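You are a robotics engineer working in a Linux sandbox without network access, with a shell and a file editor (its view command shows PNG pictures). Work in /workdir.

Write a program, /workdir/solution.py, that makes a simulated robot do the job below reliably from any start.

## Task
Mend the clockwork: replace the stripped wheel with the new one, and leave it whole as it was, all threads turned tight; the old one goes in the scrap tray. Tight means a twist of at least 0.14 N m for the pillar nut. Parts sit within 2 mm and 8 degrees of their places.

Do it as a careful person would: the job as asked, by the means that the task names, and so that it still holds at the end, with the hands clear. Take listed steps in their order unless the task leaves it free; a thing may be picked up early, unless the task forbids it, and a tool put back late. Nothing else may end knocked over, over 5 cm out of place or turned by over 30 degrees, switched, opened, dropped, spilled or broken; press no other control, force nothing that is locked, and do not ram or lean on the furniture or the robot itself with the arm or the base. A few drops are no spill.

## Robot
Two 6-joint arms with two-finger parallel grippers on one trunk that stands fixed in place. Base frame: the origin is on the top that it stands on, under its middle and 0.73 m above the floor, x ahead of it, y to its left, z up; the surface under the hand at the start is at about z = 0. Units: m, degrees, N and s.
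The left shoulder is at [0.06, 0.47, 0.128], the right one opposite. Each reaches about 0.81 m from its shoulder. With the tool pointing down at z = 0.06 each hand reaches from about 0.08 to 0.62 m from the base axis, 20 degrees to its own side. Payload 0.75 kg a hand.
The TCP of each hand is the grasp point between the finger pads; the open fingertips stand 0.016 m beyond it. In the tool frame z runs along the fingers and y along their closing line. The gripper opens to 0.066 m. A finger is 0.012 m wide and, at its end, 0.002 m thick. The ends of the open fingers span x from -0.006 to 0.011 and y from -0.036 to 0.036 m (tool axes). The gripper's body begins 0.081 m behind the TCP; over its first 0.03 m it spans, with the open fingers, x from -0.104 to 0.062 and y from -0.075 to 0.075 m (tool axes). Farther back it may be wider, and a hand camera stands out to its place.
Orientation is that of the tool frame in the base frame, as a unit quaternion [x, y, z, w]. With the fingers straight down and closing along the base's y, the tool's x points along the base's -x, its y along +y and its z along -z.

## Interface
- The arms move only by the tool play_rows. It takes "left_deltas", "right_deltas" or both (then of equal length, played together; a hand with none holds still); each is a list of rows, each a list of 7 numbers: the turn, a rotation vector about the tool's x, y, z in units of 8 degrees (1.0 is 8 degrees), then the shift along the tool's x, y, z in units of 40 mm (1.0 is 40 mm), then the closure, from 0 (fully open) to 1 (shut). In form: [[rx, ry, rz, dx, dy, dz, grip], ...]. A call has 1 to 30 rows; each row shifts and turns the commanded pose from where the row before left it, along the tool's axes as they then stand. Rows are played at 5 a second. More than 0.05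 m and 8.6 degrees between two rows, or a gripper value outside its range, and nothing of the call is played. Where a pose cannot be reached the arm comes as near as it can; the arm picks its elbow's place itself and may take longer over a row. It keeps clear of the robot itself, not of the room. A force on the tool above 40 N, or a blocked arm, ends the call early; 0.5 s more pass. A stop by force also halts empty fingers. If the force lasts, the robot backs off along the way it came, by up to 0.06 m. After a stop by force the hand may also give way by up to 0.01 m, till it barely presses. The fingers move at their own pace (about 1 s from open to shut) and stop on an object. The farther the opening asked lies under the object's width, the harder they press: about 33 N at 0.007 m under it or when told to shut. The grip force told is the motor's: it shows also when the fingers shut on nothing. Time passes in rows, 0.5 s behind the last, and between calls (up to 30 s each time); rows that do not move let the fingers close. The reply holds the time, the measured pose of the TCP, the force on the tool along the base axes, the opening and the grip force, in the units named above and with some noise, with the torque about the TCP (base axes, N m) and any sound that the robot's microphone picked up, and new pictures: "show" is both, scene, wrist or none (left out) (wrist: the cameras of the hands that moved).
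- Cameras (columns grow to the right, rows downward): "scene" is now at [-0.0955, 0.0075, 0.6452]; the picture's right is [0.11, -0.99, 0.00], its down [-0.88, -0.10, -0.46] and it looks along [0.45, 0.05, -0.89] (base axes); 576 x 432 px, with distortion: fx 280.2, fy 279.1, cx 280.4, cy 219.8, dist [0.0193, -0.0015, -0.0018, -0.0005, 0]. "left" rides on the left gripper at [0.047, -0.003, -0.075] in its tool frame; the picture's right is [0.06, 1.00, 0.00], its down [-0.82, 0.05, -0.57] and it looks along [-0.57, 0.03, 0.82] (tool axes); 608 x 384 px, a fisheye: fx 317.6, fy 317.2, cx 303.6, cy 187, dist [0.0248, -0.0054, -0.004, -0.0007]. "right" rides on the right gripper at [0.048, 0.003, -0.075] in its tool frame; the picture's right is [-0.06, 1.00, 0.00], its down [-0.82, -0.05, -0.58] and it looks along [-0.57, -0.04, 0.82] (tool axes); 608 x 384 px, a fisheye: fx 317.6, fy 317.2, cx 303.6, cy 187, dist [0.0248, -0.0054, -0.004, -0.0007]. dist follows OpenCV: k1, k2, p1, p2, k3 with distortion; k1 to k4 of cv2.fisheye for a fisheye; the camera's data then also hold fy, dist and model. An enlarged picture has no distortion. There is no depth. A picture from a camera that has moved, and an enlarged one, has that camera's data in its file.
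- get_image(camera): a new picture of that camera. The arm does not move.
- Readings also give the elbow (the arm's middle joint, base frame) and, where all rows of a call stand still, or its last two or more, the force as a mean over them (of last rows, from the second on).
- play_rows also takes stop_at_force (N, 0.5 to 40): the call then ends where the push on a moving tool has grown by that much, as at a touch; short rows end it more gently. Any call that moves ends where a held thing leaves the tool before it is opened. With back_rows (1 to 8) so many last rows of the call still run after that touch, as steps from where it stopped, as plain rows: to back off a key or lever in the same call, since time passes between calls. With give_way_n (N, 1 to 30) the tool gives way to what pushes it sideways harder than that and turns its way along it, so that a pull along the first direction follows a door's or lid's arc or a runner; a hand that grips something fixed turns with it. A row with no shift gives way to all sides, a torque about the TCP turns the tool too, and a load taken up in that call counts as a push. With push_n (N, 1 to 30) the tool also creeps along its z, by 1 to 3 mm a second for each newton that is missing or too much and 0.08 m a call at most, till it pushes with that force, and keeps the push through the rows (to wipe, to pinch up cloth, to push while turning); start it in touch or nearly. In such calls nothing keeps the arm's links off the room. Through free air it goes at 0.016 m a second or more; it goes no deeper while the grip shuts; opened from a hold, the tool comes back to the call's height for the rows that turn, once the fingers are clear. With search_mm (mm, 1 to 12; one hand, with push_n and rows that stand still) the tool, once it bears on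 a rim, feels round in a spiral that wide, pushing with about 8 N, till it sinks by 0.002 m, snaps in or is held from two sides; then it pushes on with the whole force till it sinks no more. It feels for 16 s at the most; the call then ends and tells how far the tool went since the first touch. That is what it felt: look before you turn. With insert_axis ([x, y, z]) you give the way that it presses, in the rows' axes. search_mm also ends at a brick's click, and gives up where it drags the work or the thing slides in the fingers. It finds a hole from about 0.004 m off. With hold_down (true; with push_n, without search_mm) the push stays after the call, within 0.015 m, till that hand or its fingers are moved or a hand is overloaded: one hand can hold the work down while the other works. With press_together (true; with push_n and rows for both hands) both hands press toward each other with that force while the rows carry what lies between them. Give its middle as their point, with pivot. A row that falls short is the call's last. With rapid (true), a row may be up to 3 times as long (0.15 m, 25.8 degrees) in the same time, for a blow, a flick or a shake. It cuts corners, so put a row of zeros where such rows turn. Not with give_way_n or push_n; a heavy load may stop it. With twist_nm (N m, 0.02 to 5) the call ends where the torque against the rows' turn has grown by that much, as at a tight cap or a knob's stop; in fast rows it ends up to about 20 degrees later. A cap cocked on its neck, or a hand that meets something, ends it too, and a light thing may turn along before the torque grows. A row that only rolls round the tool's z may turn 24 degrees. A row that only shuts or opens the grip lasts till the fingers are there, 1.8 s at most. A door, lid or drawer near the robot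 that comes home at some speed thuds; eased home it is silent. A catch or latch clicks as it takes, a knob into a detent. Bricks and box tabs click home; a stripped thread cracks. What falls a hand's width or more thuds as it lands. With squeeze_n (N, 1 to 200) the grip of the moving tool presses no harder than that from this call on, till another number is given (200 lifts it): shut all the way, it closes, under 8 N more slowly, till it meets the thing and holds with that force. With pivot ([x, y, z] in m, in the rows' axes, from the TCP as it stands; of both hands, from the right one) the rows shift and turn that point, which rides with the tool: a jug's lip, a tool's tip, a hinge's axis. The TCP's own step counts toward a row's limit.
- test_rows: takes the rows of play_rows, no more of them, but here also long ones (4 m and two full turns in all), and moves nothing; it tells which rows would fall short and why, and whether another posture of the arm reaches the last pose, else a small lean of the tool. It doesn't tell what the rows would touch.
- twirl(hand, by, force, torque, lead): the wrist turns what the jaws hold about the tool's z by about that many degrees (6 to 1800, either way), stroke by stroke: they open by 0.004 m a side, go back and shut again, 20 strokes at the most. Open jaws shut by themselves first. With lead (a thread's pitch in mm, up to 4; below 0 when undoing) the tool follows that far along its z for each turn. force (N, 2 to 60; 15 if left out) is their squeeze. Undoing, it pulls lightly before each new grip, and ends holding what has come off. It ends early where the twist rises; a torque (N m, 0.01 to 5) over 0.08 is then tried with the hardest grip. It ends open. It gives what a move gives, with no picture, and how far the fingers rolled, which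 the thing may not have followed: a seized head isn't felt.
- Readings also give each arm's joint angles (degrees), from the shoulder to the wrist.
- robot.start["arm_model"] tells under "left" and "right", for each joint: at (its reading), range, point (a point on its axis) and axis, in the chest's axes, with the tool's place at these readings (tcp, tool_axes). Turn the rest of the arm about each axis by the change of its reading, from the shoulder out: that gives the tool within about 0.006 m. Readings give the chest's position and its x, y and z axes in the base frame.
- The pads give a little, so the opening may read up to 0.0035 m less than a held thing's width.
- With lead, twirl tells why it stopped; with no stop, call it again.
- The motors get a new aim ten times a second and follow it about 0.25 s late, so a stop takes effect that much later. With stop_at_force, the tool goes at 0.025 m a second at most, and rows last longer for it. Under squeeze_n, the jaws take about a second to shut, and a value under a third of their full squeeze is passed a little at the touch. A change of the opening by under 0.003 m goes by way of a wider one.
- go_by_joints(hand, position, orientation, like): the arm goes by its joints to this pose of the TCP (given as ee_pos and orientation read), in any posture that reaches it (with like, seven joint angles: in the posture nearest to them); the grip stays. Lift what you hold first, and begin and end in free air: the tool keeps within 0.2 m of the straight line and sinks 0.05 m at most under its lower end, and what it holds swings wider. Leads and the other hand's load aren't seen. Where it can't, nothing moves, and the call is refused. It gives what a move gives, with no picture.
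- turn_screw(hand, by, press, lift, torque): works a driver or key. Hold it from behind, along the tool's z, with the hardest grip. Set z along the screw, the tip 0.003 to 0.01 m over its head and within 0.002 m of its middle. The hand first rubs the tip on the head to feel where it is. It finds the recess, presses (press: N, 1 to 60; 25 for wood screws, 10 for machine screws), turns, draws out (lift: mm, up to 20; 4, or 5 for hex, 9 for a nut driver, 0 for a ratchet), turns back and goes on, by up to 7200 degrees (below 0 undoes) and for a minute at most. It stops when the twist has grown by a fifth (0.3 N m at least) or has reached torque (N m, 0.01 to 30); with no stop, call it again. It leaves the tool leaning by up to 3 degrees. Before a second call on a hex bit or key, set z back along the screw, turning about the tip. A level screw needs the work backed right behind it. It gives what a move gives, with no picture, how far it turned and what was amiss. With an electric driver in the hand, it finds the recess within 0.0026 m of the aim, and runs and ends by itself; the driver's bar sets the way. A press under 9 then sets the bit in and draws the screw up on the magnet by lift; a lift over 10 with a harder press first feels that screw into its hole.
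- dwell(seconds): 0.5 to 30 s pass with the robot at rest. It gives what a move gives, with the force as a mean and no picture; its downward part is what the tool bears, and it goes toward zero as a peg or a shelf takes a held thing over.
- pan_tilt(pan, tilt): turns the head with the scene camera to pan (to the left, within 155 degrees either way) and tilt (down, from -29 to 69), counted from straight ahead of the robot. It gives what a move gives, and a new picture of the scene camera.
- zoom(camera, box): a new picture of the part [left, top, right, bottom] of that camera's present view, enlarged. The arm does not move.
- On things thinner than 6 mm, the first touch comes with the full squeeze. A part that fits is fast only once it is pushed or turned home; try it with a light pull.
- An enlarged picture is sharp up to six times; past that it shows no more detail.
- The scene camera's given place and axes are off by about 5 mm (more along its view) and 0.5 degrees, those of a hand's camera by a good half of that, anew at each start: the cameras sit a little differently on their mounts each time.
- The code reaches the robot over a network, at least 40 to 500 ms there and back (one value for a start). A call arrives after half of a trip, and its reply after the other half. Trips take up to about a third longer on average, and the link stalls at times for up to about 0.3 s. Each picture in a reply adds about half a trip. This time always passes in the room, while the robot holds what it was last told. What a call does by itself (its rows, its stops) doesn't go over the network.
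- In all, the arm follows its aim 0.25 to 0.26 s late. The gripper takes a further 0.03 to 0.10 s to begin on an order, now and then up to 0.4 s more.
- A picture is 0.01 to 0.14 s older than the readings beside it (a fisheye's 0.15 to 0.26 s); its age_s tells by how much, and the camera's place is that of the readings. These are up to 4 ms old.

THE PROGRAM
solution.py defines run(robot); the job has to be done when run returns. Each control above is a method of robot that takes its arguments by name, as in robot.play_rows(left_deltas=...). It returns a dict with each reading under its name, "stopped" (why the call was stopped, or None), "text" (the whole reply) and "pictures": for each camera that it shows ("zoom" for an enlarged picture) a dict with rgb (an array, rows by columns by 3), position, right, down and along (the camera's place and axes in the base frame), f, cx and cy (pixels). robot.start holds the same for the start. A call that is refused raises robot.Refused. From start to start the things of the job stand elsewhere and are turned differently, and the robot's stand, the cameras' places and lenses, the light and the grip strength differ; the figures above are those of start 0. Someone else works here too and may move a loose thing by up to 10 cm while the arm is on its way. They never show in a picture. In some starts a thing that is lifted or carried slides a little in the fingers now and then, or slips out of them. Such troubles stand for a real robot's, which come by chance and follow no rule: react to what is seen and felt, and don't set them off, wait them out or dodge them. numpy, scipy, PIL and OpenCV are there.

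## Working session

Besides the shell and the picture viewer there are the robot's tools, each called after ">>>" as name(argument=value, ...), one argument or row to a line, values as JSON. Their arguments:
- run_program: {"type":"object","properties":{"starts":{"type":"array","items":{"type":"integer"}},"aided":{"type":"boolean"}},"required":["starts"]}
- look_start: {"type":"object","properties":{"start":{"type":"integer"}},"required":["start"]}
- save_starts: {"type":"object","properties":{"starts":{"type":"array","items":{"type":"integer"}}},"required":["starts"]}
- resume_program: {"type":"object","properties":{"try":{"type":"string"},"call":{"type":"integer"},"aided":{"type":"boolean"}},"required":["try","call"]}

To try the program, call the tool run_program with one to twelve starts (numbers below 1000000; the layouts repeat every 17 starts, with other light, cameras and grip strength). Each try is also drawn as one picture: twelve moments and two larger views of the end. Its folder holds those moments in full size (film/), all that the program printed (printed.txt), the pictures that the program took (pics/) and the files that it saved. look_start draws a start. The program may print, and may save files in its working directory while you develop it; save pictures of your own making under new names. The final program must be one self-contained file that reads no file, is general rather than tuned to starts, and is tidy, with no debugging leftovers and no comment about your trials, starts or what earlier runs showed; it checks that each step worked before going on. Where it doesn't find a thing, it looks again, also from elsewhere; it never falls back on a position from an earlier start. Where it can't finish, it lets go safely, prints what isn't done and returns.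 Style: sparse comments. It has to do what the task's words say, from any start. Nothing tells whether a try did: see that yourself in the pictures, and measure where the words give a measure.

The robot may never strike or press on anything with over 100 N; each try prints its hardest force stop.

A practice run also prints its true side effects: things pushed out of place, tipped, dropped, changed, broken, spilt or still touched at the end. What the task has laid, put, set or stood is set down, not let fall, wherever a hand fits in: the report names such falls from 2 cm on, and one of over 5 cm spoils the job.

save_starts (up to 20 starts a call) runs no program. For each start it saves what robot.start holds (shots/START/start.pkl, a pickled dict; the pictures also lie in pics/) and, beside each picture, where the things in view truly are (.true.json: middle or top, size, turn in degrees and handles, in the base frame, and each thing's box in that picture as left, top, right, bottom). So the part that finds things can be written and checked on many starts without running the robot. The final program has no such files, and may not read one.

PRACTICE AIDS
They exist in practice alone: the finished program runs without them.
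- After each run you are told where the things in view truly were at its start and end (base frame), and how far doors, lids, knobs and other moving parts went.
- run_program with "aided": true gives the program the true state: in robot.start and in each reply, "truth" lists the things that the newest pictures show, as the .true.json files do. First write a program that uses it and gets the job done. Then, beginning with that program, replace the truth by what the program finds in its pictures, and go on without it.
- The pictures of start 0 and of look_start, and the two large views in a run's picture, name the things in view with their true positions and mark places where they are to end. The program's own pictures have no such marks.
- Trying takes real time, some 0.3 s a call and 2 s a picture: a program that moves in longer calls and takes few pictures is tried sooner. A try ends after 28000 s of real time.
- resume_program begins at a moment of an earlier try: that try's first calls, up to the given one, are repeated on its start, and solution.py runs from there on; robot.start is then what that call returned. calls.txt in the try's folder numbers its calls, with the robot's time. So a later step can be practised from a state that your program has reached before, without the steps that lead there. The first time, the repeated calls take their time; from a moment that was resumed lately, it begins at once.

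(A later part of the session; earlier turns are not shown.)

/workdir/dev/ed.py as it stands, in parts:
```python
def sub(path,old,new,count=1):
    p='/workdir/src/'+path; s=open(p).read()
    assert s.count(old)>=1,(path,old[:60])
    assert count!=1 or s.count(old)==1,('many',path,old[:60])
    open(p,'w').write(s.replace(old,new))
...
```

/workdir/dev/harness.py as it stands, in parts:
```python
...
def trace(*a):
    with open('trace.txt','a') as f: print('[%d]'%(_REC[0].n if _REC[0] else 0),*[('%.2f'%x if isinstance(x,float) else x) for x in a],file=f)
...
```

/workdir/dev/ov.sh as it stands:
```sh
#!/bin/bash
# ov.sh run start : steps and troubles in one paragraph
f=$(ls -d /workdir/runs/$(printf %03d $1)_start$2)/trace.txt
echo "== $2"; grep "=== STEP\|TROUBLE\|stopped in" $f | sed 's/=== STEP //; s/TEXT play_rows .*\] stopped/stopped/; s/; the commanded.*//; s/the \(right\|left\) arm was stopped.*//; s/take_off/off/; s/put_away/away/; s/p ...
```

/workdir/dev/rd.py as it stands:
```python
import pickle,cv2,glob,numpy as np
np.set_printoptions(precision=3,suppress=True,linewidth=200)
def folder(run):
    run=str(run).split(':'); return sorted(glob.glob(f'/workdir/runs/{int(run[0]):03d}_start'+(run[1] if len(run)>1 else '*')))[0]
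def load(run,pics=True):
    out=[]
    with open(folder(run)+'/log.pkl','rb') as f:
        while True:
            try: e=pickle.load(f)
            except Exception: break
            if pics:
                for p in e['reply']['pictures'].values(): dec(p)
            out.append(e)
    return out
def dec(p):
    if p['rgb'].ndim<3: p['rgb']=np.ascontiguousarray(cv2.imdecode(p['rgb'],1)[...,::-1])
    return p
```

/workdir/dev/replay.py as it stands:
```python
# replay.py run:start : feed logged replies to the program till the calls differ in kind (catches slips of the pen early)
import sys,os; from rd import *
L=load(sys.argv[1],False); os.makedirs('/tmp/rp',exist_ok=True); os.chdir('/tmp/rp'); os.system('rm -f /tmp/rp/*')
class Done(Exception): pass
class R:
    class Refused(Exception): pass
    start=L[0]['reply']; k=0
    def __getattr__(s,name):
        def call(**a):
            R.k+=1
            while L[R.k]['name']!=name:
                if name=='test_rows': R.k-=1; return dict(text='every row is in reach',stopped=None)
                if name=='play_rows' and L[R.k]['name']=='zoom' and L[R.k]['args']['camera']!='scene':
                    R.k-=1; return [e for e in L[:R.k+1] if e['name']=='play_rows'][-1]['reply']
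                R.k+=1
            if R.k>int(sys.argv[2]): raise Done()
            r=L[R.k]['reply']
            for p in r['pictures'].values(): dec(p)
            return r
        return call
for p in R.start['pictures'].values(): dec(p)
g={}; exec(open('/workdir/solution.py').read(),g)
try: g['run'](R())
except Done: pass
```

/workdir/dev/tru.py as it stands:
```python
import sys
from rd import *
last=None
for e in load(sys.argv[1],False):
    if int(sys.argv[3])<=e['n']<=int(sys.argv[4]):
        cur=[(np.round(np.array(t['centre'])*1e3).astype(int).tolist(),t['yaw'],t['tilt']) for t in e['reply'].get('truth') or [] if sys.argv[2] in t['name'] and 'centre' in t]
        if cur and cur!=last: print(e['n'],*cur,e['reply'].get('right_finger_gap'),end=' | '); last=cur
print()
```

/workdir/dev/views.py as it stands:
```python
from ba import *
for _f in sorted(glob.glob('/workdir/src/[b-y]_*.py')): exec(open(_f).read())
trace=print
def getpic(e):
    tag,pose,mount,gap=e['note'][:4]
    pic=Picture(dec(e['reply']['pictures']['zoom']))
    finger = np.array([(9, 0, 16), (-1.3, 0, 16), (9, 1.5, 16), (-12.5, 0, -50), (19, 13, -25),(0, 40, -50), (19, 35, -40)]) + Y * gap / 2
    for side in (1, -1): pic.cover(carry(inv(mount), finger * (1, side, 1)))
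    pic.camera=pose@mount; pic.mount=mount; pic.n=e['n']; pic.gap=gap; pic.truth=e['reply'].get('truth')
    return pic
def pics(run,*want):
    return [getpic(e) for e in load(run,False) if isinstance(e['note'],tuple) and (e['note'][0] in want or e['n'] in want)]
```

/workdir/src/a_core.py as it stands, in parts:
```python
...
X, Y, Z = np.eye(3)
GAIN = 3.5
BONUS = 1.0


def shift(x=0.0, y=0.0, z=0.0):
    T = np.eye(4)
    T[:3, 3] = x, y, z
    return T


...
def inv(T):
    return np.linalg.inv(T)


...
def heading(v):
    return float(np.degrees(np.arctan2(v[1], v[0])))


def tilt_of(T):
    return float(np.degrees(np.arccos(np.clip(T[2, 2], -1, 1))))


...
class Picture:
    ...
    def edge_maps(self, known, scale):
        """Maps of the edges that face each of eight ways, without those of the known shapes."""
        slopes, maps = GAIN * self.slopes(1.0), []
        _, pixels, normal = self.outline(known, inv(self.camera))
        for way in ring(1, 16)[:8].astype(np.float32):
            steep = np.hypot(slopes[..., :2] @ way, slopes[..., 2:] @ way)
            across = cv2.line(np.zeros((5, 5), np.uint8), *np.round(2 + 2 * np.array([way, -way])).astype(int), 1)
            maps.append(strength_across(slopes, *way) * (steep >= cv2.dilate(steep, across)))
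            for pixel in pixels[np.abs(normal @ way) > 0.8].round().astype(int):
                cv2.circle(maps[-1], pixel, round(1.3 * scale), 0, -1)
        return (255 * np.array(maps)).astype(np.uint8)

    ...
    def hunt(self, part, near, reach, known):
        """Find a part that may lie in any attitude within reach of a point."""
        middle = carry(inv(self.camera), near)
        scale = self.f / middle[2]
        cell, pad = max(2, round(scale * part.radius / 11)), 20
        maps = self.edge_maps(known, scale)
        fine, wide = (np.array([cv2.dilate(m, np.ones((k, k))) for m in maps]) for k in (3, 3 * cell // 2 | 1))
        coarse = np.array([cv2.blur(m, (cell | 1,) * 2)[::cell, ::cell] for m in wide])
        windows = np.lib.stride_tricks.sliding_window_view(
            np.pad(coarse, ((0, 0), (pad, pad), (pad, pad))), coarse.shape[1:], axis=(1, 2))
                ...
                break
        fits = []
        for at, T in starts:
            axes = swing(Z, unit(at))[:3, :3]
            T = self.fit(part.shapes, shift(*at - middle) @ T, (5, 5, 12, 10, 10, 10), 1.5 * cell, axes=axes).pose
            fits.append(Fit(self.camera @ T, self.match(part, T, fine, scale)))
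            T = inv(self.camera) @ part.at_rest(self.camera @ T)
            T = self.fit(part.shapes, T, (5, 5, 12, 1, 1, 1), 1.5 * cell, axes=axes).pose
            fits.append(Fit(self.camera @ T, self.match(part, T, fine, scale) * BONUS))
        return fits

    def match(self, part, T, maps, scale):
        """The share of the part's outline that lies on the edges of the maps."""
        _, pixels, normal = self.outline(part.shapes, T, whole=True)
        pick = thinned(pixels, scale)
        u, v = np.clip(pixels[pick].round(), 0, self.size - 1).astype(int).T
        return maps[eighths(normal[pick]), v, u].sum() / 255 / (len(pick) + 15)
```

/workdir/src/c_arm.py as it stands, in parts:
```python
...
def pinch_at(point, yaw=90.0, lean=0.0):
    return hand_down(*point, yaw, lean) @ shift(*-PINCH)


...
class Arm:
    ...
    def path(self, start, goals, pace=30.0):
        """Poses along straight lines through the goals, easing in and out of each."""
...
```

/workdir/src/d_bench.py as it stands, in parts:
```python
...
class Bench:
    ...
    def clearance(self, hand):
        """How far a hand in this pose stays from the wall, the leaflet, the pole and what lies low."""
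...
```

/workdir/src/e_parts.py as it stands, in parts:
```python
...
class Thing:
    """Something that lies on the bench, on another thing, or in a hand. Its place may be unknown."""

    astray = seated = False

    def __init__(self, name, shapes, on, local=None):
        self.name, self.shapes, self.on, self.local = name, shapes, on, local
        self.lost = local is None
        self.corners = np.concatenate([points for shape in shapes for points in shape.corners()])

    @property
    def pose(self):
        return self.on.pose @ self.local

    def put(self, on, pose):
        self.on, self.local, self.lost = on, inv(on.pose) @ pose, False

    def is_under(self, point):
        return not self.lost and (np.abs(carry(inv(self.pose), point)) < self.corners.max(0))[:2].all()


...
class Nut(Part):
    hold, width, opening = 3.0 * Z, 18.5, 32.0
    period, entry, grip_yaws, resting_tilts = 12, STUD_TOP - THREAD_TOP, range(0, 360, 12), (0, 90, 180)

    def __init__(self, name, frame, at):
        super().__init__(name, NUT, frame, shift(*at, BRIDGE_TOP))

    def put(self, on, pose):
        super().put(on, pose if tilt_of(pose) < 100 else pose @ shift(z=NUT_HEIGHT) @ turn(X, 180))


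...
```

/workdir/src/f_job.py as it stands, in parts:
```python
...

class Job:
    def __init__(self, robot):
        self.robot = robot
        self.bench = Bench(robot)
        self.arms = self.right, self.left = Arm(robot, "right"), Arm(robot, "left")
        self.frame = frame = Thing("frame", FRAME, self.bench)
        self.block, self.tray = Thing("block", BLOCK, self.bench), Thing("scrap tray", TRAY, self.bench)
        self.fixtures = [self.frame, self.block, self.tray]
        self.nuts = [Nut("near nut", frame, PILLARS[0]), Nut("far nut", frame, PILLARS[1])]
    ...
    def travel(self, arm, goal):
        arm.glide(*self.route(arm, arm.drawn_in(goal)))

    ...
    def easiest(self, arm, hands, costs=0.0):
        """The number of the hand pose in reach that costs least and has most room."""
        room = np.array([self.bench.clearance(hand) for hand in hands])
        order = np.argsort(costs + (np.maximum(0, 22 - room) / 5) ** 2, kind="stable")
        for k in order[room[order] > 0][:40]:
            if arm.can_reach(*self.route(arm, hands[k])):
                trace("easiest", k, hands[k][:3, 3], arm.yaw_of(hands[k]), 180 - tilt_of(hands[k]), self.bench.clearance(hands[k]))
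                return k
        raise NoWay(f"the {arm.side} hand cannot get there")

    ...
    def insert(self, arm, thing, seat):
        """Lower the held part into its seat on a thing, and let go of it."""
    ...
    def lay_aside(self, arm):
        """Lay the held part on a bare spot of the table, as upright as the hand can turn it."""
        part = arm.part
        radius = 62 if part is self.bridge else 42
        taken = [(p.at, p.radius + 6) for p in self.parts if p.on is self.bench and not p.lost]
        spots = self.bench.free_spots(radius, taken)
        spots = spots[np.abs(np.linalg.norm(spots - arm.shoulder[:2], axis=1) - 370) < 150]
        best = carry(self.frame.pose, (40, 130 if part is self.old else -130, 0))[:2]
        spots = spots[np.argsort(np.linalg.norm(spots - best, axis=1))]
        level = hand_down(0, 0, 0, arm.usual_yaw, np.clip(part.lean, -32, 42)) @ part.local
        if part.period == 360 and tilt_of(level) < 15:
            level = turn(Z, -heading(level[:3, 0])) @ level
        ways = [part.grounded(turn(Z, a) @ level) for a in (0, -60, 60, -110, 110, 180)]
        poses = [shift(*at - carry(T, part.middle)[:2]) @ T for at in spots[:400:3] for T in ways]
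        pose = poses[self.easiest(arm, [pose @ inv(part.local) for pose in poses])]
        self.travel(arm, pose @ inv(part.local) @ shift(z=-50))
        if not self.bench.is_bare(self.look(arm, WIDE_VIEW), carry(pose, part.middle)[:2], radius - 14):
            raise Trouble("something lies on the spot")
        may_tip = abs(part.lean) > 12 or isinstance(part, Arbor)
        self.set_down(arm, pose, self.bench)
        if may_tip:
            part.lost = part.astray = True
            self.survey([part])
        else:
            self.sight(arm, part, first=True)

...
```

```bash
cd /workdir/dev && cat > /tmp/p5.py <<'EOF'
import sys; sys.path.insert(0,'/workdir/dev')
from ed import *
sub('a_core.py','GAIN = 3.5\nBONUS = 1.0\n','')
sub('a_core.py','GAIN * self','3.5 * self')
sub('a_core.py','self.match(part, T, fine, scale) * BONUS','1.1 * self.match(part, T, fine, scale)')
sub('a_core.py','''        """Find a part that may lie in any attitude within reach of a point."""''','''        """Find a part within reach of a point. It may lie anyhow, but resting attitudes count more."""''')
sub('e_parts.py','hold, width, opening = 3.0 * Z, 18.5, 32.0','hold, width = 3.0 * Z, 18.5')
sub('e_parts.py','''    def put(self, on, pose):
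        super().put(on, pose if''','''    @property
    def opening(self):
        return 26.0 if self.astray else 32.0

    def put(self, on, pose):
        super().put(on, pose if''')
sub('f_job.py','''        order = np.argsort(costs + (np.maximum(0, 22 - room) / 5) ** 2, kind="stable")''','''        order = np.argsort(costs + cramp(room), kind="stable")''')
sub('f_job.py','''class Job:''','''def cramp(clearance):
    return (np.maximum(0, 22 - np.array(clearance)) / 5) ** 2


class Job:''')
sub('f_job.py','''        pose = poses[self.easiest(arm, [pose @ inv(part.local) for pose in poses])]
        self.travel(arm, pose @ inv(part.local) @ shift(z=-50))''','''        costs = 0.0
        if tilt_of(level) > 15:  # it will tip over, and the next grip has to come from that side
            costs = cramp([self.bench.clearance(pinch_at(T[:3, 3], heading(T[:3, 2]), 40)) for T in poses])
        pose = poses[self.easiest(arm, [pose @ inv(part.local) for pose in poses], costs)]
        self.travel(arm, pose @ inv(part.local) @ shift(z=-50))''')
EOF
python3 /tmp/p5.py; ./mk.sh e20 && python3 replay.py 23:42 120 2>&1 | tail -5; grep "STEP\|TROUBLE" /tmp/rp/trace.txt | head -20 | cut -c1-160
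```

```text
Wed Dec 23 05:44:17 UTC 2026
```

```bash
cd /workdir/dev && head -20 /tmp/rp/trace.txt | cut -c1-160; head -20 ../runs/023_start42/calls.txt | tr '\n' ';'
```

```text
[1]    glide [237.8 -84.6 220.3] 0.59 [ 0.2  -0.86  0.27  0.2  -0.08  0.33] [ 1. -1.  1.  1. -1.  1.]
[2]    glide [238.5 185.1 327.6] -0.12 [ 0.26 -0.67  0.32  0.27 -0.03  0.23] [ 1. -1.  1.  1. -1.  1.]
[9] oblong frame 0.68 [182.25  13.28   5.41] 0.05 0.35
[11] oblong block 0.90 [ 195.88 -205.95    1.56] -14.95 0.21
[12] oblong scrap tray 0.66 [101.92 237.43  -8.04] -7.00 1.22
[13] hunt new wheel [ 4.41  0.1  12.  ] 0.27 [ 3.87 15.18  8.7 ] 93.21 -99.79
[14] hunt new wheel [ 41.32 -43.18  12.  ] 0.18 [ 34.95 -32.71  17.41] 101.77 91.21
[15] hunt new wheel [  86.57 -101.14   12.  ] 0.26 [105.45 -93.36  21.78] 125.12 -3.87
[16] hunt new wheel [142.91 -85.68  12.  ] 0.23 [153.81 -75.77  18.83] 86.26 90.42
[17] hunt new wheel [141.98 112.21  12.  ] 0.00 [ 286.8  -104.85 -139.9 ] 124.80 98.67
[18] hunt new wheel [179.86 226.09  12.  ] 0.00 [196.91 -12.95 107.94] 119.32 96.45
[19] hunt new wheel [ 261.14 -151.12   12.  ] 0.00 [164.65  23.37 -13.91] 138.34 -66.68
1 1.8 s play_rows;2 4.6 s play_rows;3 6.3 s go_by_joints;4 7.8 s go_by_joints;5 7.9 s zoom;6 8.2 s zoom;7 9.8 s pan_tilt;8 9.9 s zoom;9 10.1 s zoom;10 12.0 s zoom;11 12.2 s zoom;12 12.6 s zoom;13 12.9 s zoom;14 15.4 s zoom;15 23.7 s play_rows;16 23.8 s zoom;17 27.0 s test_rows;18 28.3 s play_rows;19 30.3 s play_rows;20 30.4 s zoom;
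```

```bash
cd /workdir/dev && grep -h "hunt" ../runs/023_start4[0-3]/trace.txt | cut -c1-100; python3 replay.py 23:41 120 2>&1 | tail -5; grep "STEP\|TROUBLE" /tmp/rp/trace.txt | head -20 | cut -c1-160
```

```text
[13] hunt new wheel [ 4.41  0.1  12.  ] 0.26 [ 1.71 10.3   2.51] 92.57 -98.00
[14] hunt new wheel [ 77.35 -89.56  12.  ] 0.15 [ 63.64 -81.64  15.41] 113.55 179.00
[15] hunt new wheel [ 23.39 128.24  12.  ] 0.34 [ 17.27 154.48  12.45] 83.91 -15.24
[16] hunt new wheel [ 77.35 113.11  12.  ] 0.18 [ 75.27 114.74   4.41] 98.44 -89.91
[17] hunt new wheel [329.9  -29.75  12.  ] 0.71 [326.56 -30.37  21.42] 0.58 167.80
[13] hunt new wheel [ 4.41  0.1  12.  ] 0.25 [  9.26 -24.58  16.37] 87.26 -79.56
[14] hunt new wheel [132.31 -34.61  12.  ] 0.16 [130.07 -35.74  12.35] 93.19 88.38
[15] hunt new wheel [ 56.33 163.89  12.  ] 0.45 [ 58.81 192.39   8.24] 87.37 -30.83
[16] hunt new wheel [133.57 168.78  12.  ] 0.12 [131.57 169.76   8.71] 104.83 -89.17
[17] hunt new wheel [ 172.02 -149.66   12.  ] 0.78 [ 170.82 -150.1    19.18] 0.29 -174.17
[13] hunt new wheel [ 4.41  0.1  12.  ] 0.28 [ 5.66 25.63 10.84] 86.78 80.21
[14] hunt new wheel [  86.57 -101.14   12.  ] 0.83 [  86.26 -101.95   17.04] 0.27 157.36
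[13] hunt new wheel [ 4.41  0.1  12.  ] 0.22 [ 8.29 -7.32 11.14] 92.67 97.45
[14] hunt new wheel [ 73.18 122.79  12.  ] 0.41 [ 50.81 135.89   8.28] 73.21 28.28
[15] hunt new wheel [133.57  72.62  12.  ] 0.14 [133.79  66.52   5.18] 70.06 -1.15
[16] hunt new wheel [ 133.28 -128.79   12.  ] 0.17 [ 132.59 -120.47   11.14] 77.59 -0.81
[17] hunt new wheel [  11.42 -186.3    12.  ] 0.82 [  10.55 -186.3    18.68] 0.60 137.02
[614] hunt bridge [ 131.5  -192.22   12.  ] 0.82 [  78.91 -203.82   -6.37] 1.71 116.13
```

```bash
cd /workdir/dev && head -14 /tmp/rp/trace.txt | cut -c1-130; python3 - <<'EOF'
from views import *
L=load('23:41',False)
ims=[]
class R:
    def __init__(s,k): s.k=k
    def pan_tilt(s,**a): r=[e for e in L if e['name']=='pan_tilt'][0]['reply']; dec(r['pictures']['scene']); return r
    def zoom(s,**a):
        r=L[10]['reply']; p=dec(dict(r['pictures']['zoom']))
        if s.k: p['rgb']=cv2.imread(glob.glob(folder('23:41')+'/pics/010_zoom.png')[0])[...,::-1]
        return dict(pictures=dict(zoom=p))
import os; print(sorted(os.listdir(folder('23:41')+'/pics'))[:24])
EOF
```

```text
[1]    glide [238.2 -49.6 220.4] 0.47 [ 0.24 -0.98  0.76  0.13 -0.35  0.38] [ 1. -1.  1.  1. -1.  1.]
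[2]    glide [237.2 255.1 330.2] -0.23 [ 0.13 -0.16  0.2   0.28  0.18  0.22] [ 1. -1.  1.  1.  1.  1.]
[9] oblong frame 0.68 [174.12  67.46  -4.6 ] -0.01 0.13
[11] oblong block 0.88 [  33.37 -168.35    0.94] -175.27 0.07
[12] oblong scrap tray 0.69 [ 82.28 299.95  -9.51] -8.12 1.46
[13] hunt new wheel [ 4.41  0.1  12.  ] 0.25 [  9.26 -24.65  15.32] 87.22 -79.63
[14] hunt new wheel [ -15.59 -102.06   12.  ] 0.00 [158.29  34.47  89.47] 168.14 -50.87
[15] hunt new wheel [132.59 -34.35  12.  ] 0.00 [118.39 255.7    4.85] 159.67 -8.71
[16] hunt new wheel [ 56.32 163.92  12.  ] 0.31 [ 77.73 177.04  17.58] 96.09 145.88
[17] hunt new wheel [134.27 168.06  12.  ] 0.00 [217.28 -74.1   49.83] 155.63 35.50
[18] hunt new wheel [ 171.99 -149.7    12.  ] 0.00 [240.98 -43.48  86.51] 148.37 -90.29
[19] hunt new wheel [  85.48 -236.5    12.  ] 0.00 [189.51 -64.35 129.86] 131.20 -116.45
['000_left.json', '000_left.png', '000_right.json', '000_right.png', '000_scene.json', '000_scene.png', '006_zoom.json', '006_zoom.png', '007_zoom.json', '007_zoom.png', '008_scene.json', '008_scene.png', '009_zoom.json', '009_zoom.png', '010_zoom.json', '010_zoom.png', '011_zoom.json', '011_zoom.png', '012_zoom.json', '012_zoom.png', '013_zoom.json', '013_zoom.png', '014_zoom.json', '014_zoom.png']
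```

```bash
cd /workdir/dev && python3 - <<'EOF'
s=open('replay.py').read()
s=s.replace("            for p in r['pictures'].values(): dec(p)\n","""            for p in r['pictures'].values():
                dec(p); i=sum(bool(e['reply']['pictures']) for e in L[1:R.k])
                if i<len(PNG):
                    im=cv2.imread(PNG[i])[...,::-1]
                    if im.shape==p['rgb'].shape and np.abs(im.astype(int)-p['rgb']).mean()<3: p['rgb']=im
""").replace("class Done","import glob; PNG=sorted(glob.glob(folder(sys.argv[1])+'/pics/*.png'),key=lambda f:int(os.path.basename(f).split('_')[0]))[3:]\nclass Done")
open('replay.py','w').write(s)
EOF
python3 replay.py 23:41 800 2>&1 | tail -5; grep "STEP\|TROUBLE" /tmp/rp/trace.txt | head -30 | cut -c1-60 | tr '\n' ';'
```

```text
  File "<string>", line 1872, in call
  File "/workdir/dev/replay.py", line 12, in call
    while L[R.k]['name']!=name:
          ~^^^^^
IndexError: list index out of range
[17] === STEP 0 take_off far nut;[92] === STEP 1 put_away far nut;[107] === STEP 2 take_off near nut;[208] === STEP 3 put_away near nut;[224] === STEP 4 take_off bridge;[251] === STEP 5 put_away bridge;[266] === STEP 6 take_off anchor;[288] === STEP 7 put_away anchor;[311] === STEP 8 take_off escape wheel;[337] === STEP 9 put_away escape wheel;[365] === STEP 10 take_off fourth wheel;[388] === STEP 11 put_away fourth wheel;[425] === STEP 12 take_off stripped wheel;[447] === STEP 13 put_away stripped wheel;
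```

>>> run_program(
  starts=[44,46,47,48,49,50,54,62],
  aided=true,
)

```text
start 44: the program ran to its end; ended at 1351 s after 970 calls; force stops 0; side effects: none; picture: runs/024_start44/film.png
truly, at the start (base frame, m): new wheel middle [0.275, -0.15, 0.021], turned -88.0 degrees; fourth wheel middle [0.13, -0.006, 0.04], turned -90.0 degrees; escape wheel middle [0.122, -0.024, 0.04], turned -90.0 degrees; blue anchor middle [0.123, -0.039, 0.04], turned -90.0 degrees; train bridge middle [0.113, -0.024, 0.057], turned -90.0 degrees; pillar nut middle [0.095, 0.013, 0.063], turned -90.0 degrees; pillar nut middle [0.129, -0.061, 0.063], turned -90.0 degrees; stripped wheel middle [0.121, 0.015, 0.04], turned -90.0 degrees; scrap tray top [0.011, 0.215, 0.004], turned -65.0 degrees; leaflet middle [0.294, 0.234, 0.133], turned -88.0 degrees; brass frame middle [0.121, 0.015, 0.043], turned -90.0 degrees; bridge rest middle [0.126, 0.199, 0.007], turned -109.0 degrees; arbor block middle [-0.034, -0.247, 0.009], turned -88.0 degrees; scrap tray middle [0.011, 0.215, 0.011], turned -65.0 degrees
truly, at the end (base frame, m): new wheel middle [0.121, 0.015, 0.04], turned -90.0 degrees; fourth wheel middle [0.13, -0.006, 0.04], turned -90.0 degrees; escape wheel middle [0.122, -0.024, 0.04], turned -90.0 degrees; blue anchor middle [0.123, -0.039, 0.04], turned -91.0 degrees; train bridge middle [0.113, -0.024, 0.057], turned -90.0 degrees; pillar nut middle [0.095, 0.013, 0.063], turned 1.0 degrees; pillar nut middle [0.129, -0.061, 0.063], turned -44.0 degrees; stripped wheel middle [0.01, 0.214, 0.025], turned -91.0 degrees; scrap tray top [0.011, 0.215, 0.004], turned -65.0 degrees; leaflet middle [0.294, 0.234, 0.133], turned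 -88.0 degrees; bridge rest middle [0.126, 0.199, 0.007], turned -109.0 degrees; scrap tray middle [0.011, 0.215, 0.011], turned -65.0 degrees; arbor block middle [-0.033, -0.249, 0.009], turned -88.0 degrees; brass frame middle [0.121, 0.015, 0.043], turned -90.0 degrees
The clockwork is mended.

start 46: the program ran to its end; ended at 1407 s after 982 calls; force stops 0; side effects: none; picture: runs/024_start46/film.png
truly, at the start (base frame, m): new wheel middle [0.084, -0.022, 0.021], turned -6.0 degrees; fourth wheel middle [0.18, 0.044, 0.04], turned -90.0 degrees; escape wheel middle [0.172, 0.026, 0.04], turned -90.0 degrees; blue anchor middle [0.173, 0.011, 0.04], turned -90.0 degrees; train bridge middle [0.163, 0.026, 0.057], turned -90.0 degrees; pillar nut middle [0.145, 0.063, 0.063], turned -90.0 degrees; pillar nut middle [0.179, -0.011, 0.063], turned -90.0 degrees; stripped wheel middle [0.171, 0.065, 0.04], turned -90.0 degrees; scrap tray top [0.062, 0.27, 0.004], turned -63.0 degrees; leaflet middle [0.328, 0.407, 0.133], turned -87.0 degrees; brass frame middle [0.171, 0.065, 0.043], turned -90.0 degrees; bridge rest middle [0.173, 0.25, 0.007], turned -95.0 degrees; arbor block middle [0.082, -0.205, 0.009], turned -61.0 degrees; scrap tray middle [0.062, 0.27, 0.011], turned -63.0 degrees
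truly, at the end (base frame, m): new wheel middle [0.171, 0.065, 0.04], turned 89.0 degrees; fourth wheel middle [0.18, 0.044, 0.04], turned -90.0 degrees; escape wheel middle [0.171, 0.026, 0.04], turned -90.0 degrees; blue anchor middle [0.173, 0.011, 0.04], turned -90.0 degrees; train bridge middle [0.162, 0.025, 0.057], turned -90.0 degrees; pillar nut middle [0.145, 0.063, 0.063], turned 167.0 degrees; pillar nut middle [0.179, -0.011, 0.063], turned -44.0 degrees; stripped wheel middle [0.063, 0.269, 0.025], turned -90.0 degrees; scrap tray top [0.062, 0.269, 0.004], turned -63.0 degrees; scrap tray middle [0.062, 0.269, 0.011], turned -63.0 degrees; bridge rest middle [0.173, 0.25, 0.007], turned -95.0 degrees; arbor block middle [0.081, -0.206, 0.009], turned -61.0 degrees; leaflet middle [0.328, 0.407, 0.133], turned -87.0 degrees; brass frame middle [0.171, 0.065, 0.043], turned -90.0 degrees
The clockwork is mended.

start 47: the program ran to its end; ended at 965 s after 705 calls; force stops 0; side effects: none; picture: runs/024_start47/film.png
truly, at the start (base frame, m): new wheel middle [0.298, 0.026, 0.021], turned 114.0 degrees; fourth wheel middle [0.18, 0.044, 0.04], turned -90.0 degrees; escape wheel middle [0.172, 0.026, 0.04], turned -90.0 degrees; blue anchor middle [0.173, 0.011, 0.04], turned -90.0 degrees; train bridge middle [0.163, 0.026, 0.057], turned -90.0 degrees; pillar nut middle [0.145, 0.063, 0.063], turned -90.0 degrees; pillar nut middle [0.179, -0.011, 0.063], turned -90.0 degrees; stripped wheel middle [0.171, 0.065, 0.04], turned -90.0 degrees; scrap tray top [0.027, 0.287, 0.004], turned -73.0 degrees; leaflet middle [0.331, 0.359, 0.133], turned -88.0 degrees; brass frame middle [0.171, 0.065, 0.043], turned -90.0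 degrees; arbor block middle [0.103, -0.16, 0.009], turned -77.0 degrees; bridge rest middle [0.073, 0.164, 0.007], turned -60.0 degrees; scrap tray middle [0.027, 0.287, 0.011], turned -73.0 degrees
truly, at the end (base frame, m): new wheel middle [0.171, 0.066, 0.04], turned 90.0 degrees; fourth wheel middle [0.18, 0.044, 0.04], turned -91.0 degrees; escape wheel middle [0.171, 0.026, 0.04], turned -91.0 degrees; blue anchor middle [0.173, 0.012, 0.04], turned -91.0 degrees; train bridge middle [0.368, -0.098, 0.002], turned -84.0 degrees; pillar nut middle [0.264, -0.047, 0.005], turned -22.0 degrees; pillar nut middle [0.213, -0.086, 0.005], turned -23.0 degrees; stripped wheel middle [0.027, 0.287, 0.025], turned -90.0 degrees; scrap tray top [0.027, 0.287, 0.004], turned -73.0 degrees; leaflet middle [0.331, 0.359, 0.133], turned -88.0 degrees; scrap tray middle [0.027, 0.287, 0.011], turned -73.0 degrees; arbor block middle [0.103, -0.165, 0.009], turned -77.0 degrees; bridge rest middle [0.073, 0.164, 0.007], turned -60.0 degrees; brass frame middle [0.171, 0.065, 0.043], turned -90.0 degrees
Giving up: the left hand cannot get there
Not done: the bridge is not fitted; the near nut is not fitted; the far nut is not fitted

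start 48: the program ran to its end; ended at 1306 s after 862 calls; force stops 0; side effects: none; picture: runs/024_start48/film.png
truly, at the start (base frame, m): new wheel middle [0.038, -0.196, 0.021], turned 18.0 degrees; fourth wheel middle [0.18, -0.106, 0.04], turned -90.0 degrees; escape wheel middle [0.172, -0.124, 0.04], turned -90.0 degrees; blue anchor middle [0.173, -0.139, 0.04], turned -90.0 degrees; train bridge middle [0.163, -0.124, 0.057], turned -90.0 degrees; pillar nut middle [0.145, -0.087, 0.063], turned -90.0 degrees; pillar nut middle [0.179, -0.161, 0.063], turned -90.0 degrees; stripped wheel middle [0.171, -0.085, 0.04], turned -90.0 degrees; scrap tray top [0.034, 0.123, 0.004], turned -115.0 degrees; arbor block middle [0.176, -0.35, 0.009], turned -102.0 degrees; leaflet middle [0.331, 0.202, 0.133], turned -88.0 degrees; brass frame middle [0.171, -0.085, 0.043], turned -90.0 degrees
truly, at the end (base frame, m): new wheel middle [0.171, -0.085, 0.04], turned 0.0 degrees; fourth wheel middle [0.18, -0.106, 0.04], turned -90.0 degrees; escape wheel middle [0.171, -0.124, 0.04], turned -90.0 degrees; blue anchor middle [0.173, -0.139, 0.04], turned -90.0 degrees; train bridge middle [0.162, -0.125, 0.057], turned -90.0 degrees; pillar nut middle [0.145, -0.087, 0.063], turned -38.0 degrees; pillar nut middle [0.179, -0.161, 0.063], turned 6.0 degrees; stripped wheel middle [0.034, 0.123, 0.025], turned -59.0 degrees; scrap tray top [0.034, 0.123, 0.004], turned -115.0 degrees; leaflet middle [0.331, 0.202, 0.133], turned -88.0 degrees; arbor block middle [0.176, -0.351, 0.009], turned -102.0 degrees; bridge rest middle [0.18, 0.166, 0.007], turned -80.0 degrees; scrap tray middle [0.034, 0.123, 0.011], turned -115.0 degrees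; brass frame middle [0.171, -0.085, 0.043], turned -90.0 degrees
The clockwork is mended.

start 49: the program ran to its end; ended at 1738 s after 1258 calls; force stops 0; side effects: none; picture: runs/024_start49/film.png
truly, at the start (base frame, m): new wheel middle [0.142, -0.199, 0.021], turned 118.0 degrees; fourth wheel middle [0.13, -0.056, 0.04], turned -90.0 degrees; escape wheel middle [0.122, -0.074, 0.04], turned -90.0 degrees; blue anchor middle [0.123, -0.089, 0.04], turned -90.0 degrees; train bridge middle [0.113, -0.074, 0.057], turned -90.0 degrees; pillar nut middle [0.095, -0.037, 0.063], turned -90.0 degrees; pillar nut middle [0.129, -0.111, 0.063], turned -90.0 degrees; stripped wheel middle [0.121, -0.035, 0.04], turned -90.0 degrees; scrap tray top [0.005, 0.204, 0.004], turned -89.0 degrees; leaflet middle [0.283, 0.312, 0.133], turned -92.0 degrees; arbor block middle [0.012, -0.198, 0.009], turned -95.0 degrees; brass frame middle [0.121, -0.035, 0.043], turned -90.0 degrees
truly, at the end (base frame, m): new wheel middle [0.121, -0.035, 0.04], turned 90.0 degrees; fourth wheel middle [0.13, -0.056, 0.04], turned -90.0 degrees; escape wheel middle [0.121, -0.074, 0.04], turned -90.0 degrees; blue anchor middle [0.123, -0.089, 0.04], turned -91.0 degrees; train bridge middle [0.113, -0.074, 0.057], turned -90.0 degrees; pillar nut middle [0.095, -0.037, 0.063], turned 91.0 degrees; pillar nut middle [0.129, -0.111, 0.063], turned -70.0 degrees; stripped wheel middle [0.004, 0.208, 0.025], turned -90.0 degrees; scrap tray top [0.005, 0.204, 0.004], turned -89.0 degrees; leaflet middle [0.283, 0.312, 0.133], turned -92.0 degrees; arbor block middle [0.012, -0.201, 0.009], turned -95.0 degrees; scrap tray middle [0.005, 0.204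, 0.011], turned -89.0 degrees; bridge rest middle [0.133, 0.135, 0.007], turned -100.0 degrees; brass frame middle [0.121, -0.035, 0.043], turned -90.0 degrees
The clockwork is mended.

start 50: the program ran to its end; ended at 1280 s after 891 calls; force stops 0; side effects: none; picture: runs/024_start50/film.png
truly, at the start (base frame, m): new wheel middle [0.035, -0.094, 0.021], turned -121.0 degrees; fourth wheel middle [0.18, -0.056, 0.04], turned -90.0 degrees; escape wheel middle [0.172, -0.074, 0.04], turned -90.0 degrees; blue anchor middle [0.173, -0.089, 0.04], turned -90.0 degrees; train bridge middle [0.163, -0.074, 0.057], turned -90.0 degrees; pillar nut middle [0.145, -0.037, 0.063], turned -90.0 degrees; pillar nut middle [0.179, -0.111, 0.063], turned -90.0 degrees; stripped wheel middle [0.171, -0.035, 0.04], turned -90.0 degrees; scrap tray top [0.074, 0.172, 0.004], turned -57.0 degrees; arbor block middle [0.244, -0.315, 0.009], turned -127.0 degrees; brass frame middle [0.171, -0.035, 0.043], turned -90.0 degrees; leaflet middle [0.351, 0.305, 0.133], turned -90.0 degrees; bridge rest middle [0.185, 0.212, 0.007], turned -107.0 degrees; scrap tray middle [0.074, 0.172, 0.011], turned -57.0 degrees
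truly, at the end (base frame, m): new wheel middle [0.171, -0.035, 0.04], turned -120.0 degrees; fourth wheel middle [0.18, -0.056, 0.04], turned -90.0 degrees; escape wheel middle [0.171, -0.074, 0.04], turned -90.0 degrees; blue anchor middle [0.173, -0.089, 0.04], turned -90.0 degrees; train bridge middle [0.163, -0.074, 0.057], turned -91.0 degrees; pillar nut middle [0.145, -0.037, 0.063], turned -89.0 degrees; pillar nut middle [0.179, -0.111, 0.063], turned -94.0 degrees; stripped wheel middle [0.074, 0.173, 0.025], turned -90.0 degrees; scrap tray top [0.074, 0.172, 0.004], turned -57.0 degrees; leaflet middle [0.351, 0.305, 0.133], turned -90.0 degrees; bridge rest middle [0.185, 0.212, 0.007], turned -107.0 degrees; arbor block middle [0.243, -0.316, 0.009], turned -126.0 degrees; scrap tray middle [0.074, 0.172, 0.011], turned -57.0 degrees; brass frame middle [0.171, -0.035, 0.043], turned -90.0 degrees
The clockwork is mended.

start 54: the program ran to its end; ended at 1405 s after 951 calls; force stops 0; side effects: none; picture: runs/024_start54/film.png
truly, at the start (base frame, m): new wheel middle [0.285, -0.125, 0.021], turned 58.0 degrees; fourth wheel middle [0.18, -0.006, 0.04], turned -90.0 degrees; escape wheel middle [0.172, -0.024, 0.04], turned -90.0 degrees; blue anchor middle [0.173, -0.039, 0.04], turned -90.0 degrees; train bridge middle [0.163, -0.024, 0.057], turned -90.0 degrees; pillar nut middle [0.145, 0.013, 0.063], turned -90.0 degrees; pillar nut middle [0.179, -0.061, 0.063], turned -90.0 degrees; stripped wheel middle [0.171, 0.015, 0.04], turned -90.0 degrees; scrap tray top [0.036, 0.227, 0.004], turned -126.0 degrees; bridge rest middle [0.178, 0.19, 0.007], turned -57.0 degrees; brass frame middle [0.171, 0.015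, 0.043], turned -90.0 degrees; arbor block middle [0.147, -0.212, 0.009], turned -106.0 degrees; leaflet middle [0.338, 0.396, 0.133], turned -91.0 degrees; scrap tray middle [0.036, 0.227, 0.011], turned -126.0 degrees
truly, at the end (base frame, m): new wheel middle [0.171, 0.015, 0.04], turned 89.0 degrees; fourth wheel middle [0.18, -0.006, 0.04], turned -90.0 degrees; escape wheel middle [0.171, -0.024, 0.04], turned -93.0 degrees; blue anchor middle [0.173, -0.039, 0.04], turned -90.0 degrees; train bridge middle [0.163, -0.024, 0.057], turned -90.0 degrees; pillar nut middle [0.145, 0.013, 0.063], turned -150.0 degrees; pillar nut middle [0.179, -0.061, 0.063], turned 77.0 degrees; stripped wheel middle [0.035, 0.227, 0.025], turned -97.0 degrees; scrap tray top [0.036, 0.227, 0.004], turned -126.0 degrees; arbor block middle [0.146, -0.213, 0.009], turned -106.0 degrees; leaflet middle [0.338, 0.396, 0.133], turned -91.0 degrees; scrap tray middle [0.036, 0.227, 0.011], turned -126.0 degrees; bridge rest middle [0.178, 0.19, 0.007], turned -57.0 degrees; brass frame middle [0.171, 0.015, 0.043], turned -90.0 degrees
The clockwork is mended.

start 62: the program ran to its end; ended at 1637 s after 1104 calls; force stops 0; side effects: none; picture: runs/024_start62/film.png
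truly, at the start (base frame, m): new wheel middle [0.077, -0.252, 0.017], turned 92.0 degrees; fourth wheel middle [0.18, 0.044, 0.04], turned -90.0 degrees; escape wheel middle [0.172, 0.026, 0.04], turned -90.0 degrees; blue anchor middle [0.173, 0.011, 0.04], turned -90.0 degrees; train bridge middle [0.163, 0.026, 0.057], turned -90.0 degrees; pillar nut middle [0.145, 0.063, 0.063], turned -90.0 degrees; pillar nut middle [0.179, -0.011, 0.063], turned -90.0 degrees; stripped wheel middle [0.171, 0.065, 0.04], turned -90.0 degrees; scrap tray top [0.035, 0.285, 0.004], turned -119.0 degrees; brass frame middle [0.171, 0.065, 0.043], turned -90.0 degrees; leaflet middle [0.321, 0.396, 0.133], turned -90.0 degrees; bridge rest middle [0.166, 0.288, 0.007], turned -66.0 degrees; arbor block middle [0.11, -0.183, 0.009], turned -53.0 degrees; scrap tray middle [0.035, 0.285, 0.011], turned -119.0 degrees
truly, at the end (base frame, m): new wheel middle [0.171, 0.065, 0.04], turned -91.0 degrees; fourth wheel middle [0.18, 0.044, 0.04], turned -90.0 degrees; escape wheel middle [0.171, 0.026, 0.04], turned -90.0 degrees; blue anchor middle [0.173, 0.011, 0.04], turned -90.0 degrees; train bridge middle [0.163, 0.026, 0.057], turned -90.0 degrees; pillar nut middle [0.145, 0.063, 0.063], turned 123.0 degrees; pillar nut middle [0.179, -0.011, 0.063], turned 87.0 degrees; stripped wheel middle [0.035, 0.283, 0.025], turned -91.0 degrees; scrap tray top [0.035, 0.284, 0.004], turned -119.0 degrees; leaflet middle [0.321, 0.396, 0.133], turned -90.0 degrees; bridge rest middle [0.166, 0.288, 0.007], turned -66.0 degrees; arbor block middle [0.109, -0.189, 0.009], turned -52.0 degrees; scrap tray middle [0.035, 0.284, 0.011], turned -119.0 degrees; brass frame middle [0.171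, 0.065, 0.043], turned -90.0 degrees
The clockwork is mended.
```

```bash
cd /workdir/dev; cat > tb.sh <<'EOF'
#!/bin/bash
# tb.sh run : troubles, retries and tightening for all starts of a run
for d in /workdir/runs/$(printf %03d $1)_start*; do
echo -n "== ${d##*start}: "; grep -h "TROUBLE\|tightened\|inserted" $d/trace.txt | awk '/inserted/{if($NF>1.8||$NF<-2.5)print;next} /tightened/{print $1,"T",$(NF-1),$NF;next} {print}' | sed 's/ wheel//; s/TROUBLE the/!/; s/is not where it should be/missing/; s/inserted/ins/' | cut -c1-70 | uniq -f1 | tr '\n' ';' | cut -c1-${WW:-700}; echo; done
EOF
chmod +x tb.sh; ./tb.sh 24; ./ov.sh 24 49; ./ov.sh 24 62; python3 tru.py 24:47 "train bridge" 230 700
```

```text
== 44: [850] T 12 0.26;

== 46: [825] T 29 0.26;[974] T 11 0.27;

== 47: [225] ! bridge does not come free;[630] ! bridge missing;[640] ! left hand cannot get there;

== 48: [738] T 32 0.20;[854] T 13 0.26;

== 49: [687] ins bridge 1.99;[704] ins bridge 2.10;[723] ! bridge does not sit in its place;[769] ins bridge 1.96;[781] ins bridge 2.16;[801] ! bridge does not sit in its place;[919] TROUBLE stopped in row 7 (right hand): the held thing left the t;[1084] T 22 0.26;[1092] ! far nut missing;[1250] T 53 0.23;

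== 50: [308] ins escape 9.76;[316] ins escape 9.61;[323] ins escape 9.86;[765] T 12 0.27;[883] T 14 0.27;

== 54: [102] TROUBLE stopped in row 11 (right hand): the held thing left the ;[186] TROUBLE something is in the way of the right hand;[809] T 29 0.27;[943] T 25 0.27;

== 62: [425] ins fourth 8.82;[435] ins fourth 7.03;[442] ins fourth 5.84;[455] ins fourth -4.30;[474] ins fourth -3.90;[492] ins fourth -3.55;[502] ins fourth 5.22;[923] T 20 0.27;[936] ! far nut missing;[1096] T 13 0.26;

== 49
[17] 0 off far nut;[99] 1 away far nut;[114] 2 off near nut;[232] 3 away near nut;[249] 4 off bridge;[270] 5 away bridge;[285] 6 off anchor;[309] 7 away anchor;[328] 8 off escape;[348] 9 away escape;[367] 10 off fourth;[387] 11 away fourth;[410] 12 off stripped;[434] 13 away stripped;[455] 14 back new;[501] 15 back fourth;[553] 16 back escape;[596] 17 back anchor;[649] 18 back bridge;[723] TROUBLE the bridge does not sit in its place;[730] 19 back bridge;[801] TROUBLE the bridge does not sit in its place;[808] 20 back bridge;[852] TROUBLE the bridge does not sit in its place;[859] 21 back bridge;[902] 22 back near nut;[919] stopped in row 7 (right hand): the held thing left the tool;[919] TROUBLE stopped in row 7 (right hand): the held thing left the tool;[928] 23 back near nut;[1088] 24 back far nut;[1092] TROUBLE the far nut is not where it should be;[1103] 25 back far nut;[1254] 26 set_anchor anchor;

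== 62
[17] 0 take new;[43] 1 away new;[62] 2 off far nut;[150] 3 away far nut;[165] 4 off near nut;[243] 5 away near nut;[260] 6 off bridge;[284] 7 away bridge;[299] 8 off anchor;[322] 9 away anchor;[343] 10 off escape;[366] 11 away escape;[391] 12 off fourth;[410] 13 away fourth;[521] 14 off stripped;[542] 15 away stripped;[563] 16 back new;[603] 17 back fourth;[645] 18 back escape;[685] 19 back anchor;[726] 20 back bridge;[771] 21 back near nut;[927] 22 back far nut;[936] TROUBLE the far nut is not where it should be;[945] 23 back far nut;[1100] 24 set_anchor anchor;

230 ([163, 26, 57], -90.0, 1) None | 245 ([163, 25, 61], -90.0, 1) 0.0242 | 248 ([163, 25, 65], -90.0, 1) 0.0242 | 249 ([162, 23, 71], -90.0, 2) 0.0242 | 250 ([162, 21, 82], -90.0, 2) 0.0242 | 251 ([162, 20, 87], -90.0, 3) 0.0242 | 254 ([279, -123, 57], -90.0, 2) 0.0242 | 256 ([283, -127, 56], -89.0, 2) 0.0242 | 257 ([284, -125, 41], -90.0, 2) 0.0242 | 258 ([284, -126, 25], -89.0, 2) 0.0242 | 259 ([284, -126, 13], -90.0, 2) 0.0242 | 260 ([284, -125, 9], -90.0, 2) 0.0242 | 261 ([284, -126, 7], -90.0, 2) 0.0242 | 262 ([284, -126, 5], -90.0, 2) 0.0242 | 263 ([284, -126, 4], -90.0, 2) 0.0242 | 265 ([283, -127, 4], -90.0, 2) 0.0242 | 266 ([283, -127, 2], -90.0, 0) 0.0402 | 629 ([339, -108, 2], -87.0, 0) 0.0396 | 630 ([342, -108, 2], -84.0, 0) None | 631 ([368, -98, 2], -84.0, 0) 0.0396 | 
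```

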